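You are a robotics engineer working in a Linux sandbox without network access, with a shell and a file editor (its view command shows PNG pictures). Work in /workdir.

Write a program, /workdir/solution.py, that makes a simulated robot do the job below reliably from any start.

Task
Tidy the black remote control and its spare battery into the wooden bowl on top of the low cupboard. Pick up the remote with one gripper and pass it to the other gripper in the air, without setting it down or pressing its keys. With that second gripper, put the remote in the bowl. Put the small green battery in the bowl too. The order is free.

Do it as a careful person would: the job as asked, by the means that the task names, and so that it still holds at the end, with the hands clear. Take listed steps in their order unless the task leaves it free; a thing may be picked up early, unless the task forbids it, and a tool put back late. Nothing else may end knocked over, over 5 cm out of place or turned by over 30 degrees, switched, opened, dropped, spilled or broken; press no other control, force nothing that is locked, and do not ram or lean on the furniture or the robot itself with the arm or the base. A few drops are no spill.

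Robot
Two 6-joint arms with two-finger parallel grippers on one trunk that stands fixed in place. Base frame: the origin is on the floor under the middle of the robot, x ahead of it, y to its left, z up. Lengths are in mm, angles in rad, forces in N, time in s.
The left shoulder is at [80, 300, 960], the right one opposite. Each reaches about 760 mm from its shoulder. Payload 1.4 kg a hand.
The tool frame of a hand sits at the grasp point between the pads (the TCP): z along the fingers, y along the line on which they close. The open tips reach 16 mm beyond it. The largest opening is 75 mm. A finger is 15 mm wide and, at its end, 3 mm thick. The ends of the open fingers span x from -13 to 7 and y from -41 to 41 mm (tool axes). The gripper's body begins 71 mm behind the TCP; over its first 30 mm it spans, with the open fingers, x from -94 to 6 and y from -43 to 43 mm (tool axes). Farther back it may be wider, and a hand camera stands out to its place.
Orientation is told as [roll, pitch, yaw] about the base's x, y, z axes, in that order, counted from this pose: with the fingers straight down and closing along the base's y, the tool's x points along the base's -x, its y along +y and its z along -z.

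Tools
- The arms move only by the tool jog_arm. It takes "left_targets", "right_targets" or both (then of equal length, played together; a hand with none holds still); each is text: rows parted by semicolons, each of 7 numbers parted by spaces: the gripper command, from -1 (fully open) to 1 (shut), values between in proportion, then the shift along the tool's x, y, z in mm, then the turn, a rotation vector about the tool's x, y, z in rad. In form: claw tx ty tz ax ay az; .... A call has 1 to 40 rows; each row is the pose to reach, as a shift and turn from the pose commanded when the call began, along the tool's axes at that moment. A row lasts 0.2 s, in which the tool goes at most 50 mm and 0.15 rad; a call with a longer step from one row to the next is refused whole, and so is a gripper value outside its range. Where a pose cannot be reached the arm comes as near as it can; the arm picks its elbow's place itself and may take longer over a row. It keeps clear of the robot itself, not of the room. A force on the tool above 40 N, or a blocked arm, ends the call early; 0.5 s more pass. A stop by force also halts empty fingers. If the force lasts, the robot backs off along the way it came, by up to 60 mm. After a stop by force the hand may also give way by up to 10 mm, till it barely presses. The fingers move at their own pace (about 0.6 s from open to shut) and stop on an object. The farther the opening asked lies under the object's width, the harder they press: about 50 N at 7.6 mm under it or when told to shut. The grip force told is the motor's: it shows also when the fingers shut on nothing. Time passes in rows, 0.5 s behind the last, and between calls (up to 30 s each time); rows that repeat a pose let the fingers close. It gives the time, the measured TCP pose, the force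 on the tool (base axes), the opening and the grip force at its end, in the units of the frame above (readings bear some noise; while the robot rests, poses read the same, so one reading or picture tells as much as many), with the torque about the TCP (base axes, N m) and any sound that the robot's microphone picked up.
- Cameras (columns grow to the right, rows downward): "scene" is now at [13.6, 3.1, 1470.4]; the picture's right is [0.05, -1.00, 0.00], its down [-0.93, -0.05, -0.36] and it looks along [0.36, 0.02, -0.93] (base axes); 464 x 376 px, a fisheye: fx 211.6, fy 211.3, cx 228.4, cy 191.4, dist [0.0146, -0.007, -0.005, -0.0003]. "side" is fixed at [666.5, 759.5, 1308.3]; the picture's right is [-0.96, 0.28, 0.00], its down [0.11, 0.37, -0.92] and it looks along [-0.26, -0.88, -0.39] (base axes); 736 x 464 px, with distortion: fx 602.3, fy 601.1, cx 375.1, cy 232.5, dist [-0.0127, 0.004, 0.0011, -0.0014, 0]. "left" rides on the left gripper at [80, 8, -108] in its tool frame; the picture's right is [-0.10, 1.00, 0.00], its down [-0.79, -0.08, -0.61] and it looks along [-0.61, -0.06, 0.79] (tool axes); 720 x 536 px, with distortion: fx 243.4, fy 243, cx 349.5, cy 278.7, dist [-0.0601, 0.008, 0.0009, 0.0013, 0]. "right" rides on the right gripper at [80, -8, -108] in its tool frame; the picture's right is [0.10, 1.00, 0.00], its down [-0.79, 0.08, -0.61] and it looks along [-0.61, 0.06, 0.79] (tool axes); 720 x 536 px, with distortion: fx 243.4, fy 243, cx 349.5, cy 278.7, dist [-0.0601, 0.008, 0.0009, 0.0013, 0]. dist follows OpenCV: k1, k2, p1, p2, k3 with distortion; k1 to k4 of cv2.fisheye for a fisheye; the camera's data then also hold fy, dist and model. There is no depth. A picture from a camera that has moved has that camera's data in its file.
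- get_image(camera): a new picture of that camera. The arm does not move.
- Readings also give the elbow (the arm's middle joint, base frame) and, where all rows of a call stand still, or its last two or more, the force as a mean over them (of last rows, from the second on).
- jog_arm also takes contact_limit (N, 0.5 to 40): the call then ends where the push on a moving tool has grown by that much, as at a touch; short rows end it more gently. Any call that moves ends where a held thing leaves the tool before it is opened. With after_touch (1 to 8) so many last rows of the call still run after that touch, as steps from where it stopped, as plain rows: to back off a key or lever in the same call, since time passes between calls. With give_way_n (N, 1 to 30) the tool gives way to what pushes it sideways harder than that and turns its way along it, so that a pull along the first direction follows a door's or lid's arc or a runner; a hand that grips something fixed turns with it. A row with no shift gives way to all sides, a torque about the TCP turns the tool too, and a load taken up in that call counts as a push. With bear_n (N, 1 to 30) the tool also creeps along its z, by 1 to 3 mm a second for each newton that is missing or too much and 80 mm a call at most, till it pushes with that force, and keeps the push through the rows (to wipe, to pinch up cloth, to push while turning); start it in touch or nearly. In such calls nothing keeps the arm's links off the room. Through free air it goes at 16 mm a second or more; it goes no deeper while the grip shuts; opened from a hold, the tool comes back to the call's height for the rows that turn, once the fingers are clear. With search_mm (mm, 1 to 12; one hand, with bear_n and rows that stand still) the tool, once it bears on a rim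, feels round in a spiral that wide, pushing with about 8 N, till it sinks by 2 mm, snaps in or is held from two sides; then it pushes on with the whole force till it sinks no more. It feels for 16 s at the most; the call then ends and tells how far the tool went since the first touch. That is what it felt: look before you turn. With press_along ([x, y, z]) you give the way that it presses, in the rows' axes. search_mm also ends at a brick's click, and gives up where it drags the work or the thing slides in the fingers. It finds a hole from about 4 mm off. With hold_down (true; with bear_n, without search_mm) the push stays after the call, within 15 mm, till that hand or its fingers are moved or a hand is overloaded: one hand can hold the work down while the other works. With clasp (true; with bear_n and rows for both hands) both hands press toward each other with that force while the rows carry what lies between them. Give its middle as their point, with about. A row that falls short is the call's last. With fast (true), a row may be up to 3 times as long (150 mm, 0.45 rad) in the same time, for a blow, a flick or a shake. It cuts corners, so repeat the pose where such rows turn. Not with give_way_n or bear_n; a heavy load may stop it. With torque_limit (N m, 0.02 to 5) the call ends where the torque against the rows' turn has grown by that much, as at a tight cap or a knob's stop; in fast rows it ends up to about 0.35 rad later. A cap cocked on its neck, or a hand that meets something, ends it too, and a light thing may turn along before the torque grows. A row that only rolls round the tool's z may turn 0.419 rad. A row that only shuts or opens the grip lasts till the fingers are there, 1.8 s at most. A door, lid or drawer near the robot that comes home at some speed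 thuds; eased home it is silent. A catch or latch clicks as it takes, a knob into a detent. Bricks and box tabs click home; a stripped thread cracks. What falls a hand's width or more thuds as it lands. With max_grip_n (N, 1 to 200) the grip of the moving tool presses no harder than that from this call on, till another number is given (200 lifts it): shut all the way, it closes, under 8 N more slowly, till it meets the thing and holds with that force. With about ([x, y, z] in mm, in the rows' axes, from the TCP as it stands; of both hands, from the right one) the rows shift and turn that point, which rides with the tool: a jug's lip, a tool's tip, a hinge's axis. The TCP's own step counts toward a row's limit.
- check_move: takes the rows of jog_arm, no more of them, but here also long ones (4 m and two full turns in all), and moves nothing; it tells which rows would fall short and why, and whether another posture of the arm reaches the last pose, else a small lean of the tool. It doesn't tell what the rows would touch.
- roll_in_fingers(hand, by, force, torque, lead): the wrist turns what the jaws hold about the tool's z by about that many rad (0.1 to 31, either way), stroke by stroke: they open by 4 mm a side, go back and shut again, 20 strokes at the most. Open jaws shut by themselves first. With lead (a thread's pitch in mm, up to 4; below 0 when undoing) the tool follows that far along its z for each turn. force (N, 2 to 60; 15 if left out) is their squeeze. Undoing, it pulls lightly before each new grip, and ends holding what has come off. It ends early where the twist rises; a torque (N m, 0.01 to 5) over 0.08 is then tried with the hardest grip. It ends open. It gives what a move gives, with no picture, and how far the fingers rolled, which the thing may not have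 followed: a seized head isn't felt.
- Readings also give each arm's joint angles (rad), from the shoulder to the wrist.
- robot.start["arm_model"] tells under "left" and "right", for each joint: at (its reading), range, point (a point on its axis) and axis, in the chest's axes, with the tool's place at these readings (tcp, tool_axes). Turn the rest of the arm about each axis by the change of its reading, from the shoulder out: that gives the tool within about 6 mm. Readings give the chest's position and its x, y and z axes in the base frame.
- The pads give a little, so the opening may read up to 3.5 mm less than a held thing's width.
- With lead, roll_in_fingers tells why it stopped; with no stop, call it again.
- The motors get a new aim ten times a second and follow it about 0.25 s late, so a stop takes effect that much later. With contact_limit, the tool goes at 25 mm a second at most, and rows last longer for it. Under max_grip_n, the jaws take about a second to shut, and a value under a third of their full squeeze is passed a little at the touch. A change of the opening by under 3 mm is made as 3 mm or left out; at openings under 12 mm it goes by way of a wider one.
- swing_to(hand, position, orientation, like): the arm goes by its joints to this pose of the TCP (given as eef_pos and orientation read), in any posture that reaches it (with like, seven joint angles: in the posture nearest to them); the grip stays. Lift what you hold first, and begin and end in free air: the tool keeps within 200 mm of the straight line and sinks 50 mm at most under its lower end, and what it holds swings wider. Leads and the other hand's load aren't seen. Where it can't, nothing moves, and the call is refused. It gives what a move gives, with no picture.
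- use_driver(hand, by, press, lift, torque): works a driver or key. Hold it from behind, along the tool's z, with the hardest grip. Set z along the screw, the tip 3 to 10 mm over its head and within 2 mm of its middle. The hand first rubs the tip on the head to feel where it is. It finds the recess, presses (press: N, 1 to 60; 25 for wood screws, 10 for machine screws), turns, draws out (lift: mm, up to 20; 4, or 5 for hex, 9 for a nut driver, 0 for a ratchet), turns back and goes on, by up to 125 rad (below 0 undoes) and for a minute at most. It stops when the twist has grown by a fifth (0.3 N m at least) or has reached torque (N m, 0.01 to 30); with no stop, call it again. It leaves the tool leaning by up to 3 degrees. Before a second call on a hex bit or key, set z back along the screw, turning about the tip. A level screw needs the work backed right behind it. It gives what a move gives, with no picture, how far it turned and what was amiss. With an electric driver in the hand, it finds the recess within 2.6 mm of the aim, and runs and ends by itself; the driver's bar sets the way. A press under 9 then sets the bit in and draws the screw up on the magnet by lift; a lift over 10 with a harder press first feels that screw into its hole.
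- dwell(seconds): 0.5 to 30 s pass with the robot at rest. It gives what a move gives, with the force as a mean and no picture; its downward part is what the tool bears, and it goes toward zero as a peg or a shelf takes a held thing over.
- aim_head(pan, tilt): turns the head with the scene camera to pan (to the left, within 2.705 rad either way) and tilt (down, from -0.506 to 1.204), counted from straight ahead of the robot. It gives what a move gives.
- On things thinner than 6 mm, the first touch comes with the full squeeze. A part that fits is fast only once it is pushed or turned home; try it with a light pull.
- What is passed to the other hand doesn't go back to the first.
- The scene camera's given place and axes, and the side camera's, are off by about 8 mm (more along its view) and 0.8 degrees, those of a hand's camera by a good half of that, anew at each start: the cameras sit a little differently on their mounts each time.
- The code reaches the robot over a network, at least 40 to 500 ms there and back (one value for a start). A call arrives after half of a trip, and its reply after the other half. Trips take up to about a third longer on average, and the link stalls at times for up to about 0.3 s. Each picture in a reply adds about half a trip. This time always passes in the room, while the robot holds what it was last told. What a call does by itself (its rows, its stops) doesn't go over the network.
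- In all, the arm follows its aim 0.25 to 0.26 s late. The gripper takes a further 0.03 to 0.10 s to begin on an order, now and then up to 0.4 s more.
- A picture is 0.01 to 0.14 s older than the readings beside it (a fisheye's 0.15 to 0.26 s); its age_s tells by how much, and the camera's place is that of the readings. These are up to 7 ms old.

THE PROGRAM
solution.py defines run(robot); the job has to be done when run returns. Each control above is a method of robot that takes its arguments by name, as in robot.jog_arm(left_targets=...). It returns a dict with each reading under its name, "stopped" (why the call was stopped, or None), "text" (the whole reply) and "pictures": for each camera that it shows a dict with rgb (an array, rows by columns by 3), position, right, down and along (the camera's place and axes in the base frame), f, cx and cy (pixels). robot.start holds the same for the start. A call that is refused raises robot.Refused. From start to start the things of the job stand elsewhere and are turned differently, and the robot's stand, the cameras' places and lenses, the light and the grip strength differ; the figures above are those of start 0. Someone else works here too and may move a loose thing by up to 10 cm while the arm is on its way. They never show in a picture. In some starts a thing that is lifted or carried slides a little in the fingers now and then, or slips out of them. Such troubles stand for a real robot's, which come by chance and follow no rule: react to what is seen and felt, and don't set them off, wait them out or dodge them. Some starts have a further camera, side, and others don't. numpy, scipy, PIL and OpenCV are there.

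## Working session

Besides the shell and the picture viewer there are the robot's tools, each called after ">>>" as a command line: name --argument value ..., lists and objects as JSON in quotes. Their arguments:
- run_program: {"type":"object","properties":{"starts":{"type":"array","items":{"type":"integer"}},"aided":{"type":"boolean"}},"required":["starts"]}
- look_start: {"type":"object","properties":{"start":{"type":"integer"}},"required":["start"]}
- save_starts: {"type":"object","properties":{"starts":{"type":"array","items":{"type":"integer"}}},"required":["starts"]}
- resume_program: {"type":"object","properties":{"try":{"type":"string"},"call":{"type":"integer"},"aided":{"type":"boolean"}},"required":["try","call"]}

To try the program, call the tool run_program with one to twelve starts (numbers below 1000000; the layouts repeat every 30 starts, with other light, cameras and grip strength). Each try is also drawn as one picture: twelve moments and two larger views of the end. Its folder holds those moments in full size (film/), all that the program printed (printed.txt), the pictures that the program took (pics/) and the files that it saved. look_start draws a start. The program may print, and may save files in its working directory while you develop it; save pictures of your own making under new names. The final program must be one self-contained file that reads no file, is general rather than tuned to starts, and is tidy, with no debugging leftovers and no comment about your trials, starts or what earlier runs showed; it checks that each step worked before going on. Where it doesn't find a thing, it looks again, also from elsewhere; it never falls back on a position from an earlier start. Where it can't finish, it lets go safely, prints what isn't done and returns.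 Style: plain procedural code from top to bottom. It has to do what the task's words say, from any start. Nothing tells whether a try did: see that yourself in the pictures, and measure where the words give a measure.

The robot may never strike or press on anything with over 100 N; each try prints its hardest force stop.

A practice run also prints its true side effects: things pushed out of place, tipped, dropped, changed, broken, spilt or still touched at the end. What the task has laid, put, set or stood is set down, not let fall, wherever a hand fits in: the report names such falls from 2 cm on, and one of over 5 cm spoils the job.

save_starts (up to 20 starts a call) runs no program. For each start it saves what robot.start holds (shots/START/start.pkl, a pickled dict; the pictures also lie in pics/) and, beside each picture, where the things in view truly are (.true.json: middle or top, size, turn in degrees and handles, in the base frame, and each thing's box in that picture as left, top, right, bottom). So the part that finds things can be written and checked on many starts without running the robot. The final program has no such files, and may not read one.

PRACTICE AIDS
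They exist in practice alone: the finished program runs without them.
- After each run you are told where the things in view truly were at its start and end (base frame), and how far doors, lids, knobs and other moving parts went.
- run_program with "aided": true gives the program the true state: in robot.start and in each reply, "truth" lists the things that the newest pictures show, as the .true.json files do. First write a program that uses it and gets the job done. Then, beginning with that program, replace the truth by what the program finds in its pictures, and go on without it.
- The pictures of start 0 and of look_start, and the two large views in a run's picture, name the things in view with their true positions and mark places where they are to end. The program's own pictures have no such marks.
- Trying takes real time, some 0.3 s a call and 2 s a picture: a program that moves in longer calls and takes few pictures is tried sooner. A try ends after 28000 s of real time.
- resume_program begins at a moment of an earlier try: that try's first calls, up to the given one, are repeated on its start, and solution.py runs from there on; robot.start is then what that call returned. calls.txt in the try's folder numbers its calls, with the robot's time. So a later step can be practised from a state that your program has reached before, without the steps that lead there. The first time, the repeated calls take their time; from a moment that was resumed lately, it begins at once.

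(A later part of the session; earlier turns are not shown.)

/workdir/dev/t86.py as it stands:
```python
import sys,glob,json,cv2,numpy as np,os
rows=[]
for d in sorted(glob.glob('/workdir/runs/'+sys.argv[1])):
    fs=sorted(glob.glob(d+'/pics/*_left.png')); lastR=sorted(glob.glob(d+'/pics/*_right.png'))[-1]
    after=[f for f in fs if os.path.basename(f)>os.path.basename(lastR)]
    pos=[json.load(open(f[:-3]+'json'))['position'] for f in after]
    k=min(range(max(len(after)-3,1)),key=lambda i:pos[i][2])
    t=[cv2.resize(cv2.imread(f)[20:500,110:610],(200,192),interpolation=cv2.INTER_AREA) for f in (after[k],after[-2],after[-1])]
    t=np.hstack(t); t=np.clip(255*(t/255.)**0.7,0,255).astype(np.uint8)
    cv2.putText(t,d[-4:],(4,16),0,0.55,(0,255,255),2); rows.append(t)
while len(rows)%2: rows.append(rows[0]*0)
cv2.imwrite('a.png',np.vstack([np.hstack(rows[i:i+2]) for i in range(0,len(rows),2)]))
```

View /workdir/dev/a.png

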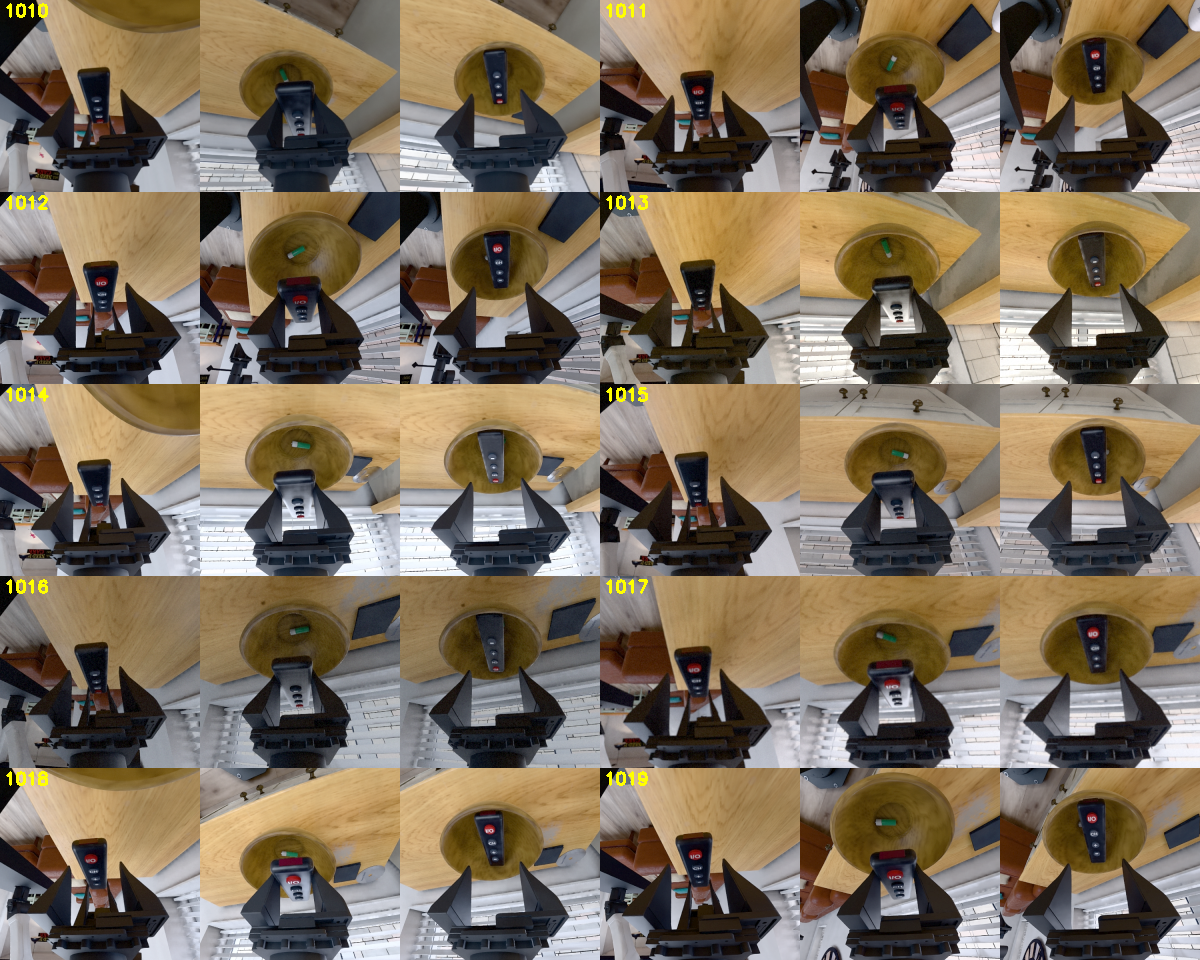

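>>> run_program --starts '[1020,1021,1022,1023,1024,1025,1026,1027,1028,1029]'

```text
start 1020: the program ran to its end; ended at 110 s after 72 calls; force stops 0; side effects: none; picture: runs/038_start1020/film.png
truly, at the start (base frame, mm): remote control middle [694.0, -181.0, 809.0], turned 87.0 degrees; wooden salad bowl middle [475.0, 160.0, 855.0], turned 97.0 degrees; rechargeable battery middle [560.0, -36.0, 807.0], turned 94.0 degrees; remote control power key middle [628.0, -177.0, 820.0], slid to -0.0 (shut 0.0, open 2.0); left games cupboard drawer middle [493.0, 325.0, 671.0], slid to 0.0 (shut 0.0, open 300.0); right games cupboard drawer middle [493.0, -125.0, 671.0], slid to 0.0 (shut 0.0, open 300.0); remote control volume down key middle [730.0, -183.0, 820.0], slid to -0.0 (shut 0.0, open 2.0); slate coaster middle [682.0, 398.0, 809.0], turned -93.0 degrees; slate coaster middle [681.0, 401.0, 803.0], turned -90.0 degrees
truly, at the end (base frame, mm): remote control middle [472.0, 159.0, 883.0], turned -88.0 degrees; wooden salad bowl middle [475.0, 160.0, 855.0], turned 97.0 degrees; rechargeable battery middle [466.0, 156.0, 815.0], turned 74.0 degrees; remote control volume down key middle [437.0, 157.0, 897.0], slid to -0.0 (shut 0.0, open 2.0); remote control volume up key middle [471.0, 158.0, 894.0], slid to -0.0 (shut 0.0, open 2.0); remote control channel key middle [505.0, 160.0, 891.0], slid to -0.0 (shut 0.0, open 2.0); remote control power key middle [539.0, 161.0, 888.0], slid to -0.0 (shut 0.0, open 2.0); left games cupboard drawer middle [493.0, 325.0, 671.0], slid to 0.0 (shut 0.0, open 300.0); slate coaster middle [682.0, 398.0, 809.0], turned -93.0 degrees; slate coaster middle [681.0, 401.0, 803.0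], turned -90.0 degrees
truly, parts that move: remote control power key slides from 0 (shut) to 2 (open) mm: -0 at the start, -0 to -0 on the way, -0 at the end; left games cupboard drawer slides from 0 (shut) to 300 (open) mm: 0 at the start, 0 to 0 on the way, 0 at the end; right games cupboard drawer slides from 0 (shut) to 300 (open) mm: 0 at the start, 0 to 0 on the way, 0 at the end; remote control volume down key slides from 0 (shut) to 2 (open) mm: -0 at the start, -0 to -0 on the way, -0 at the end; remote control channel key slides from 0 (shut) to 2 (open) mm: -0 at the start, -0 to -0 on the way, -0 at the end; remote control volume up key slides from 0 (shut) to 2 (open) mm: -0 at the start, -0 to -0 on the way, -0 at the end; lounge blind slat 29 turns from -75 (shut) to 75 (open) degrees: -22 at the start, -22 to -22 on the way, -22 at the end; lounge blind slat 28 turns from -75 (shut) to 75 (open) degrees: -22 at the start, -22 to -22 on the way, -22 at the end
The remote is in the bowl.
The battery is in the bowl.

start 1021: the program ran to its end; ended at 126 s after 77 calls; force stops 0; side effects: none; picture: runs/038_start1021/film.png
truly, at the start (base frame, mm): remote control middle [570.0, -168.0, 809.0], turned -64.0 degrees; wooden salad bowl middle [530.0, 235.0, 855.0], turned 88.0 degrees; rechargeable battery middle [408.0, 10.0, 807.0], turned -133.0 degrees; remote control volume down key middle [538.0, -184.0, 820.0], slid to -0.0 (shut 0.0, open 2.0); remote control volume up key middle [568.0, -169.0, 820.0], slid to -0.0 (shut 0.0, open 2.0); remote control channel key middle [599.0, -154.0, 820.0], slid to -0.0 (shut 0.0, open 2.0); remote control power key middle [629.0, -139.0, 820.0], slid to -0.0 (shut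 0.0, open 2.0); left games cupboard drawer middle [493.0, 375.0, 671.0], slid to 0.0 (shut 0.0, open 300.0); slate coaster middle [572.0, 448.0, 809.0], turned -93.0 degrees; right games cupboard drawer middle [493.0, -75.0, 671.0], slid to 0.0 (shut 0.0, open 300.0); film disc middle [624.0, 561.0, 801.0], turned -180.0 degrees
truly, at the end (base frame, mm): remote control middle [531.0, 237.0, 883.0], turned 26.0 degrees; wooden salad bowl middle [530.0, 235.0, 855.0], turned 88.0 degrees; rechargeable battery middle [529.0, 249.0, 815.0], turned 175.0 degrees; remote control power key middle [502.0, 295.0, 896.0], slid to -0.0 (shut 0.0, open 2.0); remote control channel key middle [517.0, 265.0, 895.0], slid to -0.0 (shut 0.0, open 2.0); remote control volume up key middle [531.0, 234.0, 894.0], slid to -0.0 (shut 0.0, open 2.0); slate coaster middle [572.0, 448.0, 809.0], turned -93.0 degrees; remote control volume down key middle [546.0, 204.0, 893.0], slid to -0.0 (shut 0.0, open 2.0); left games cupboard drawer middle [493.0, 375.0, 671.0], slid to 0.0 (shut 0.0, open 300.0); film disc middle [624.0, 561.0, 801.0], turned -180.0 degrees
truly, parts that move: remote control volume down key slides from 0 (shut) to 2 (open) mm: -0 at the start, -0 to -0 on the way, -0 at the end; remote control volume up key slides from 0 (shut) to 2 (open) mm: -0 at the start, -0 to -0 on the way, -0 at the end; remote control channel key slides from 0 (shut) to 2 (open) mm: -0 at the start, -0 to -0 on the way, -0 at the end; remote control power key slides from 0 (shut) to 2 (open) mm: -0 at the start, -0 to -0 on the way, -0 at the end; left games cupboard drawer slides from 0 (shut) to 300 (open) mm: 0 at the start, 0 to 0 on the way, 0 at the end; right games cupboard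 drawer slides from 0 (shut) to 300 (open) mm: 0 at the start, 0 to 0 on the way, 0 at the end; lounge blind slat 29 turns from -75 (shut) to 75 (open) degrees: -22 at the start, -22 to -22 on the way, -22 at the end; lounge blind slat 28 turns from -75 (shut) to 75 (open) degrees: -22 at the start, -22 to -22 on the way, -22 at the end
The remote is in the bowl.
The battery is in the bowl.

start 1022: the program ran to its end; ended at 160 s after 101 calls; force stops 0; side effects: none; picture: runs/038_start1022/film.png
truly, at the start (base frame, mm): remote control middle [439.0, -270.0, 809.0], turned 14.0 degrees; wooden salad bowl middle [541.0, 81.0, 855.0], turned 81.0 degrees; rechargeable battery middle [547.0, -159.0, 807.0], turned 138.0 degrees; remote control volume down key middle [447.0, -305.0, 820.0], slid to -0.0 (shut 0.0, open 2.0); remote control volume up key middle [439.0, -272.0, 820.0], slid to -0.0 (shut 0.0, open 2.0); remote control channel key middle [432.0, -239.0, 820.0], slid to -0.0 (shut 0.0, open 2.0); remote control power key middle [424.0, -206.0, 820.0], slid to -0.0 (shut 0.0, open 2.0); slate coaster middle [583.0, 279.0, 809.0], turned -93.0 degrees; slate coaster middle [582.0, 282.0, 803.0], turned -90.0 degrees; left games cupboard drawer middle [443.0, 275.0, 671.0], slid to 0.0 (shut 0.0, open 300.0); right games cupboard drawer middle [443.0, -175.0, 671.0], slid to 0.0 (shut 0.0, open 300.0); film disc middle [635.0, 391.0, 801.0], turned -180.0 degrees
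truly, at the end (base frame, mm): remote control middle [533.0, 81.0, 882.0], turned -117.0 degrees; wooden salad bowl middle [541.0, 81.0, 855.0], turned 80.0 degrees; rechargeable battery middle [522.0, 73.0, 815.0], turned -35.0 degrees; slate coaster middle [583.0, 279.0, 809.0], turned -93.0 degrees; slate coaster middle [582.0, 282.0, 803.0], turned -90.0 degrees; left games cupboard drawer middle [443.0, 275.0, 671.0], slid to 0.0 (shut 0.0, open 300.0); remote control volume down key middle [506.0, 99.0, 902.0], slid to -0.0 (shut 0.0, open 2.0); film disc middle [635.0, 391.0, 801.0], turned -180.0 degrees; remote control volume up key middle [534.0, 82.0, 893.0], slid to -0.0 (shut 0.0, open 2.0); right games cupboard drawer middle [443.0, -175.0, 671.0], slid to 0.0 (shut 0.0, open 300.0); remote control channel key middle [563.0, 66.0, 885.0], slid to -0.0 (shut 0.0, open 2.0)
truly, parts that move: remote control volume down key slides from 0 (shut) to 2 (open) mm: -0 at the start, -0 to -0 on the way, -0 at the end; remote control volume up key slides from 0 (shut) to 2 (open) mm: -0 at the start, -0 to -0 on the way, -0 at the end; remote control channel key slides from 0 (shut) to 2 (open) mm: -0 at the start, -0 to -0 on the way, -0 at the end; remote control power key slides from 0 (shut) to 2 (open) mm: -0 at the start, -0 to -0 on the way, -0 at the end; left games cupboard drawer slides from 0 (shut) to 300 (open) mm: 0 at the start, 0 to 0 on the way, 0 at the end; right games cupboard drawer slides from 0 (shut) to 300 (open) mm: 0 at the start, 0 to 0 on the way, 0 at the end; lounge blind slat 29 turns from -75 (shut) to 75 (open) degrees: -22 at the start, -22 to -22 on the way, -22 at the end; lounge blind slat 28 turns from -75 (shut) to 75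 (open) degrees: -22 at the start, -22 to -22 on the way, -22 at the end
The remote is in the bowl.
The battery is in the bowl.

start 1023: the program ran to its end; ended at 160 s after 95 calls; force stops 0; side effects: none; picture: runs/038_start1023/film.png
truly, at the start (base frame, mm): remote control middle [535.0, -59.0, 809.0], turned 58.0 degrees; wooden salad bowl middle [456.0, 313.0, 855.0], turned -180.0 degrees; rechargeable battery middle [575.0, 125.0, 807.0], turned -147.0 degrees; left games cupboard drawer middle [493.0, 375.0, 671.0], slid to 0.0 (shut 0.0, open 300.0); slate coaster middle [584.0, 448.0, 809.0], turned -93.0 degrees; slate coaster middle [583.0, 451.0, 803.0], turned -90.0 degrees; remote control volume up key middle [537.0, -60.0, 820.0], slid to -0.0 (shut 0.0, open 2.0); remote control volume down key middle [565.0, -78.0, 820.0], slid to -0.0 (shut 0.0, open 2.0); remote control channel key middle [508.0, -42.0, 820.0], slid to -0.0 (shut 0.0, open 2.0); remote control power key middle [479.0, -24.0, 820.0], slid to -0.0 (shut 0.0, open 2.0); right games cupboard drawer middle [493.0, -75.0, 671.0], slid to 0.0 (shut 0.0, open 300.0); film disc middle [636.0, 561.0, 801.0], turned -180.0 degrees
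truly, at the end (base frame, mm): remote control middle [449.0, 312.0, 883.0], turned -53.0 degrees; wooden salad bowl middle [456.0, 313.0, 855.0], turned -180.0 degrees; rechargeable battery middle [433.0, 324.0, 815.0], turned 175.0 degrees; remote control volume down key middle [423.0, 292.0, 902.0], slid to -0.0 (shut 0.0, open 2.0); remote control volume up key middle [450.0, 312.0, 894.0], slid to -0.0 (shut 0.0, open 2.0); remote control channel key middle [476.0, 332.0, 887.0], slid to -0.0 (shut 0.0, open 2.0); remote control power key middle [503.0, 352.0, 880.0], slid to -0.0 (shut 0.0, open 2.0); slate coaster middle [584.0, 448.0, 809.0], turned -93.0 degrees; left games cupboard drawer middle [493.0, 375.0, 671.0], slid to 0.0 (shut 0.0, open 300.0); film disc middle [636.0, 561.0, 801.0], turned -180.0 degrees
truly, parts that move: left games cupboard drawer slides from 0 (shut) to 300 (open) mm: 0 at the start, 0 to 0 on the way, 0 at the end; remote control volume up key slides from 0 (shut) to 2 (open) mm: -0 at the start, -0 to -0 on the way, -0 at the end; remote control volume down key slides from 0 (shut) to 2 (open) mm: -0 at the start, -0 to -0 on the way, -0 at the end; remote control channel key slides from 0 (shut) to 2 (open) mm: -0 at the start, -0 to -0 on the way, -0 at the end; remote control power key slides from 0 (shut) to 2 (open) mm: -0 at the start, -0 to -0 on the way, -0 at the end; right games cupboard drawer slides from 0 (shut) to 300 (open) mm: 0 at the start, 0 to 0 on the way, 0 at the end; lounge blind slat 28 turns from -75 (shut) to 75 (open) degrees: -22 at the start, -22 to -22 on the way, -22 at the end; lounge blind slat 27 turns from -75 (shut) to 75 (open) degrees: -22 at the start, -22 to -22 on the way, -22 at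 the end
Setback: stopped in row 34 (right hand): the held thing left the tool; the commanded pose is now the measured one
The remote is in the bowl.
The battery is in the bowl.

start 1024: the simulator could not run this start; take another

start 1025: the program ran to its end; ended at 231 s after 136 calls; force stops 0; side effects: none; picture: runs/038_start1025/film.png
truly, at the start (base frame, mm): remote control middle [438.0, -325.0, 809.0], turned -35.0 degrees; wooden salad bowl middle [437.0, 85.0, 855.0], turned 72.0 degrees; rechargeable battery middle [468.0, -94.0, 807.0], turned 160.0 degrees; remote control volume up key middle [437.0, -327.0, 820.0], slid to -0.0 (shut 0.0, open 2.0); remote control volume down key middle [418.0, -355.0, 820.0], slid to -0.0 (shut 0.0, open 2.0); remote control channel key middle [456.0, -299.0, 820.0], slid to -0.0 (shut 0.0, open 2.0); remote control power key middle [475.0, -271.0, 820.0], slid to -0.0 (shut 0.0, open 2.0); slate coaster middle [583.0, 292.0, 809.0], turned -93.0 degrees; slate coaster middle [582.0, 295.0, 803.0], turned -90.0 degrees; left games cupboard drawer middle [443.0, 275.0, 671.0], slid to 0.0 (shut 0.0, open 300.0); right games cupboard drawer middle [443.0, -175.0, 671.0], slid to 0.0 (shut 0.0, open 300.0); film disc middle [635.0, 404.0, 801.0], turned -180.0 degrees
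truly, at the end (base frame, mm): remote control middle [425.0, 7.0, 883.0], turned 33.0 degrees; wooden salad bowl middle [427.0, 7.0, 855.0], turned 75.0 degrees; rechargeable battery middle [418.0, 6.0, 815.0], turned -91.0 degrees; slate coaster middle [583.0, 292.0, 809.0], turned -93.0 degrees; remote control power key middle [390.0, 63.0, 897.0], slid to -0.0 (shut 0.0, open 2.0); left games cupboard drawer middle [443.0, 275.0, 671.0], slid to 0.0 (shut 0.0, open 300.0); film disc middle [635.0, 404.0, 801.0], turned -180.0 degrees; remote control channel key middle [409.0, 34.0, 896.0], slid to -0.0 (shut 0.0, open 2.0); remote control volume down key middle [446.0, -23.0, 893.0], slid to -0.0 (shut 0.0, open 2.0); right games cupboard drawer middle [443.0, -175.0, 671.0], slid to 0.0 (shut 0.0, open 300.0); remote control volume up key middle [427.0, 6.0, 894.0], slid to -0.0 (shut 0.0, open 2.0)
truly, parts that move: remote control volume up key slides from 0 (shut) to 2 (open) mm: -0 at the start, -0 to -0 on the way, -0 at the end; remote control volume down key slides from 0 (shut) to 2 (open) mm: -0 at the start, -0 to -0 on the way, -0 at the end; remote control channel key slides from 0 (shut) to 2 (open) mm: -0 at the start, -0 to -0 on the way, -0 at the end; remote control power key slides from 0 (shut) to 2 (open) mm: -0 at the start, -0 to -0 on the way, -0 at the end; left games cupboard drawer slides from 0 (shut) to 300 (open) mm: 0 at the start, 0 to 0 on the way, 0 at the end; right games cupboard drawer slides from 0 (shut) to 300 (open) mm: 0 at the start, 0 to 0 on the way, 0 at the end; lounge blind slat 28 turns from -75 (shut) to 75 (open) degrees: -22 at the start, -22 to -22 on the way, -22 at the end; lounge blind slat 27 turns from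 -75 (shut) to 75 (open) degrees: -22 at the start, -22 to -22 on the way, -22 at the end
Setback: the battery is not where it was
The remote is in the bowl.
The battery is in the bowl.

start 1026: the program ran to its end; ended at 164 s after 81 calls; force stops 0; side effects: none; picture: runs/038_start1026/film.png
truly, at the start (base frame, mm): remote control middle [513.0, -241.0, 809.0], turned 93.0 degrees; wooden salad bowl middle [486.0, 155.0, 855.0], turned -112.0 degrees; rechargeable battery middle [431.0, -46.0, 807.0], turned -54.0 degrees; remote control power key middle [447.0, -244.0, 820.0], slid to -0.0 (shut 0.0, open 2.0); remote control channel key middle [481.0, -243.0, 820.0], slid to -0.0 (shut 0.0, open 2.0); remote control volume up key middle [515.0, -241.0, 820.0], slid to -0.0 (shut 0.0, open 2.0); remote control volume down key middle [549.0, -239.0, 820.0], slid to -0.0 (shut 0.0, open 2.0); slate coaster middle [563.0, 398.0, 809.0], turned -93.0 degrees; left games cupboard drawer middle [493.0, 325.0, 671.0], slid to 0.0 (shut 0.0, open 300.0); slate coaster middle [562.0, 401.0, 803.0], turned -90.0 degrees; right games cupboard drawer middle [493.0, -125.0, 671.0], slid to 0.0 (shut 0.0, open 300.0)
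truly, at the end (base frame, mm): remote control middle [550.0, 132.0, 883.0], turned -115.0 degrees; wooden salad bowl middle [553.0, 133.0, 855.0], turned -112.0 degrees; rechargeable battery middle [560.0, 117.0, 815.0], turned 168.0 degrees; slate coaster middle [563.0, 398.0, 809.0], turned -93.0 degrees; slate coaster middle [562.0, 401.0, 803.0], turned -90.0 degrees; remote control volume down key middle [518.0, 148.0, 897.0], slid to -0.0 (shut 0.0, open 2.0); remote control volume up key middle [549.0, 133.0, 895.0], slid to -0.0 (shut 0.0, open 2.0); left games cupboard drawer middle [493.0, 325.0, 671.0], slid to 0.0 (shut 0.0, open 300.0); film disc middle [615.0, 511.0, 801.0], turned -180.0 degrees; remote control channel key middle [580.0, 118.0, 892.0], slid to -0.0 (shut 0.0, open 2.0); remote control power key middle [610.0, 104.0, 890.0], slid to -0.0 (shut 0.0, open 2.0)
truly, parts that move: remote control power key slides from 0 (shut) to 2 (open) mm: -0 at the start, -0 to -0 on the way, -0 at the end; remote control channel key slides from 0 (shut) to 2 (open) mm: -0 at the start, -0 to -0 on the way, -0 at the end; remote control volume up key slides from 0 (shut) to 2 (open) mm: -0 at the start, -0 to -0 on the way, -0 at the end; remote control volume down key slides from 0 (shut) to 2 (open) mm: -0 at the start, -0 to -0 on the way, -0 at the end; left games cupboard drawer slides from 0 (shut) to 300 (open) mm: 0 at the start, 0 to 0 on the way, 0 at the end; right games cupboard drawer slides from 0 (shut) to 300 (open) mm: 0 at the start, 0 to 0 on the way, 0 at the end; lounge blind slat 29 turns from -75 (shut) to 75 (open) degrees: -22 at the start, -22 to -22 on the way, -22 at the end; lounge blind slat 28 turns from -75 (shut) to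 75 (open) degrees: -22 at the start, -22 to -22 on the way, -22 at the end
The remote is in the bowl.
The battery is in the bowl.

start 1027: the program ran to its end; ended at 186 s after 110 calls; force stops 0; side effects: none; picture: runs/038_start1027/film.png
truly, at the start (base frame, mm): remote control middle [403.0, -166.0, 809.0], turned 72.0 degrees; wooden salad bowl middle [450.0, 221.0, 855.0], turned -172.0 degrees; rechargeable battery middle [483.0, -56.0, 807.0], turned -110.0 degrees; remote control volume down key middle [437.0, -177.0, 820.0], slid to -0.0 (shut 0.0, open 2.0); remote control volume up key middle [405.0, -167.0, 820.0], slid to -0.0 (shut 0.0, open 2.0); remote control channel key middle [372.0, -156.0, 820.0], slid to -0.0 (shut 0.0, open 2.0); remote control power key middle [340.0, -146.0, 820.0], slid to -0.0 (shut 0.0, open 2.0); left games cupboard drawer middle [443.0, 375.0, 671.0], slid to 0.0 (shut 0.0, open 300.0); slate coaster middle [583.0, 423.0, 809.0], turned -93.0 degrees; slate coaster middle [582.0, 426.0, 803.0], turned -90.0 degrees; right games cupboard drawer middle [443.0, -75.0, 671.0], slid to 0.0 (shut 0.0, open 300.0); film disc middle [635.0, 535.0, 801.0], turned -180.0 degrees
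truly, at the end (base frame, mm): remote control middle [446.0, 233.0, 881.0], turned -180.0 degrees; wooden salad bowl middle [449.0, 220.0, 855.0], turned -175.0 degrees; rechargeable battery middle [461.0, 240.0, 815.0], turned 42.0 degrees; remote control volume down key middle [448.0, 261.0, 907.0], slid to -0.0 (shut 0.0, open 2.0); remote control volume up key middle [447.0, 230.0, 892.0], slid to -0.0 (shut 0.0, open 2.0); remote control channel key middle [446.0, 199.0, 878.0], slid to -0.0 (shut 0.0, open 2.0); remote control power key middle [445.0, 169.0, 863.0], slid to -0.0 (shut 0.0, open 2.0); slate coaster middle [583.0, 423.0, 809.0], turned -93.0 degrees; slate coaster middle [582.0, 426.0, 803.0], turned -90.0 degrees; left games cupboard drawer middle [443.0, 375.0, 671.0], slid to 0.0 (shut 0.0, open 300.0); film disc middle [635.0, 535.0, 801.0], turned -180.0 degrees
truly, parts that move: remote control volume down key slides from 0 (shut) to 2 (open) mm: -0 at the start, -0 to -0 on the way, -0 at the end; remote control volume up key slides from 0 (shut) to 2 (open) mm: -0 at the start, -0 to -0 on the way, -0 at the end; remote control channel key slides from 0 (shut) to 2 (open) mm: -0 at the start, -0 to -0 on the way, -0 at the end; remote control power key slides from 0 (shut) to 2 (open) mm: -0 at the start, -0 to -0 on the way, -0 at the end; left games cupboard drawer slides from 0 (shut) to 300 (open) mm: 0 at the start, 0 to 0 on the way, 0 at the end; right games cupboard drawer slides from 0 (shut) to 300 (open) mm: 0 at the start, 0 to 0 on the way, 0 at the end; lounge blind slat 29 turns from -75 (shut) to 75 (open) degrees: -22 at the start, -22 to -22 on the way, -22 at the end; lounge blind slat 28 turns from -75 (shut) to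 75 (open) degrees: -22 at the start, -22 to -22 on the way, -22 at the end
The remote is in the bowl.
The battery is in the bowl.

start 1028: the program ran to its end; ended at 136 s after 72 calls; force stops 0; side effects: none; picture: runs/038_start1028/film.png
truly, at the start (base frame, mm): remote control middle [559.0, -266.0, 809.0], turned 51.0 degrees; wooden salad bowl middle [587.0, 144.0, 855.0], turned 47.0 degrees; rechargeable battery middle [488.0, -103.0, 807.0], turned 110.0 degrees; remote control power key middle [508.0, -224.0, 820.0], slid to -0.0 (shut 0.0, open 2.0); remote control channel key middle [534.0, -246.0, 820.0], slid to -0.0 (shut 0.0, open 2.0); remote control volume up key middle [561.0, -267.0, 820.0], slid to -0.0 (shut 0.0, open 2.0); remote control volume down key middle [587.0, -289.0, 820.0], slid to -0.0 (shut 0.0, open 2.0); left games cupboard drawer middle [493.0, 325.0, 671.0], slid to 0.0 (shut 0.0, open 300.0); right games cupboard drawer middle [493.0, -125.0, 671.0], slid to 0.0 (shut 0.0, open 300.0); slate coaster middle [685.0, 398.0, 809.0], turned -93.0 degrees; slate coaster middle [684.0, 401.0, 803.0], turned -90.0 degrees
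truly, at the end (base frame, mm): remote control middle [584.0, 144.0, 882.0], turned -85.0 degrees; wooden salad bowl middle [587.0, 144.0, 855.0], turned 47.0 degrees; rechargeable battery middle [605.0, 151.0, 815.0], turned 153.0 degrees; remote control volume down key middle [550.0, 140.0, 897.0], slid to -0.0 (shut 0.0, open 2.0); left games cupboard drawer middle [493.0, 325.0, 671.0], slid to 0.0 (shut 0.0, open 300.0); remote control volume up key middle [584.0, 143.0, 894.0], slid to -0.0 (shut 0.0, open 2.0); remote control channel key middle [617.0, 147.0, 890.0], slid to -0.0 (shut 0.0, open 2.0); slate coaster middle [685.0, 398.0, 809.0], turned -93.0 degrees; slate coaster middle [684.0, 401.0, 803.0], turned -90.0 degrees; remote control power key middle [651.0, 150.0, 887.0], slid to -0.0 (shut 0.0, open 2.0)
truly, parts that move: remote control power key slides from 0 (shut) to 2 (open) mm: -0 at the start, -0 to -0 on the way, -0 at the end; remote control channel key slides from 0 (shut) to 2 (open) mm: -0 at the start, -0 to -0 on the way, -0 at the end; remote control volume up key slides from 0 (shut) to 2 (open) mm: -0 at the start, -0 to -0 on the way, -0 at the end; remote control volume down key slides from 0 (shut) to 2 (open) mm: -0 at the start, -0 to -0 on the way, -0 at the end; left games cupboard drawer slides from 0 (shut) to 300 (open) mm: 0 at the start, 0 to 0 on the way, 0 at the end; right games cupboard drawer slides from 0 (shut) to 300 (open) mm: 0 at the start, 0 to 0 on the way, 0 at the end; lounge blind slat 29 turns from -75 (shut) to 75 (open) degrees: -22 at the start, -22 to -22 on the way, -22 at the end; lounge blind slat 28 turns from -75 (shut) to 75 (open) degrees: -22 at the start, -22 to -22 on the way, -22 at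 the end
The remote is in the bowl.
The battery is in the bowl.

start 1029: the program ran to its end; ended at 166 s after 98 calls; force stops 0; side effects: none; picture: runs/038_start1029/film.png
truly, at the start (base frame, mm): remote control middle [456.0, -235.0, 809.0], turned -6.0 degrees; wooden salad bowl middle [624.0, 179.0, 855.0], turned -71.0 degrees; rechargeable battery middle [643.0, -87.0, 807.0], turned 157.0 degrees; remote control volume down key middle [452.0, -271.0, 820.0], slid to -0.0 (shut 0.0, open 2.0); remote control volume up key middle [456.0, -237.0, 820.0], slid to -0.0 (shut 0.0, open 2.0); remote control channel key middle [459.0, -203.0, 820.0], slid to -0.0 (shut 0.0, open 2.0); remote control power key middle [463.0, -169.0, 820.0], slid to -0.0 (shut 0.0, open 2.0); left games cupboard drawer middle [543.0, 375.0, 671.0], slid to 0.0 (shut 0.0, open 300.0); slate coaster middle [683.0, 414.0, 809.0], turned -93.0 degrees; right games cupboard drawer middle [543.0, -75.0, 671.0], slid to 0.0 (shut 0.0, open 300.0)
truly, at the end (base frame, mm): remote control middle [620.0, 176.0, 882.0], turned 83.0 degrees; wooden salad bowl middle [624.0, 179.0, 855.0], turned -71.0 degrees; rechargeable battery middle [609.0, 171.0, 815.0], turned 147.0 degrees; remote control power key middle [557.0, 187.0, 903.0], slid to -0.0 (shut 0.0, open 2.0); remote control channel key middle [590.0, 182.0, 898.0], slid to -0.0 (shut 0.0, open 2.0); left games cupboard drawer middle [543.0, 375.0, 671.0], slid to 0.0 (shut 0.0, open 300.0); remote control volume up key middle [623.0, 177.0, 893.0], slid to -0.0 (shut 0.0, open 2.0); slate coaster middle [683.0, 414.0, 809.0], turned -93.0 degrees; slate coaster middle [682.0, 417.0, 803.0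], turned -90.0 degrees; remote control volume down key middle [657.0, 172.0, 888.0], slid to -0.0 (shut 0.0, open 2.0)
truly, parts that move: remote control volume down key slides from 0 (shut) to 2 (open) mm: -0 at the start, -0 to -0 on the way, -0 at the end; remote control volume up key slides from 0 (shut) to 2 (open) mm: -0 at the start, -0 to -0 on the way, -0 at the end; remote control channel key slides from 0 (shut) to 2 (open) mm: -0 at the start, -0 to -0 on the way, -0 at the end; remote control power key slides from 0 (shut) to 2 (open) mm: -0 at the start, -0 to -0 on the way, -0 at the end; left games cupboard drawer slides from 0 (shut) to 300 (open) mm: 0 at the start, 0 to 0 on the way, 0 at the end; right games cupboard drawer slides from 0 (shut) to 300 (open) mm: 0 at the start, 0 to 0 on the way, 0 at the end; lounge blind slat 29 turns from -75 (shut) to 75 (open) degrees: -22 at the start, -22 to -22 on the way, -22 at the end; lounge blind slat 28 turns from -75 (shut) to 75 (open) degrees: -22 at the start, -22 to -22 on the way, -22 at the end
The remote is in the bowl.
The battery is in the bowl.
```

```bash
cd /workdir/dev; python t86.py '038_start102[0-35-9]'; cp a.png b.png; python - <<'E'
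import cv2,numpy as np
r=[cv2.imread(f'/workdir/runs/038_start{s}/film.png')[:600] for s in (1025,1026)]
cv2.imwrite('a.png',np.vstack(r))
E
```

```text
(no output)
```

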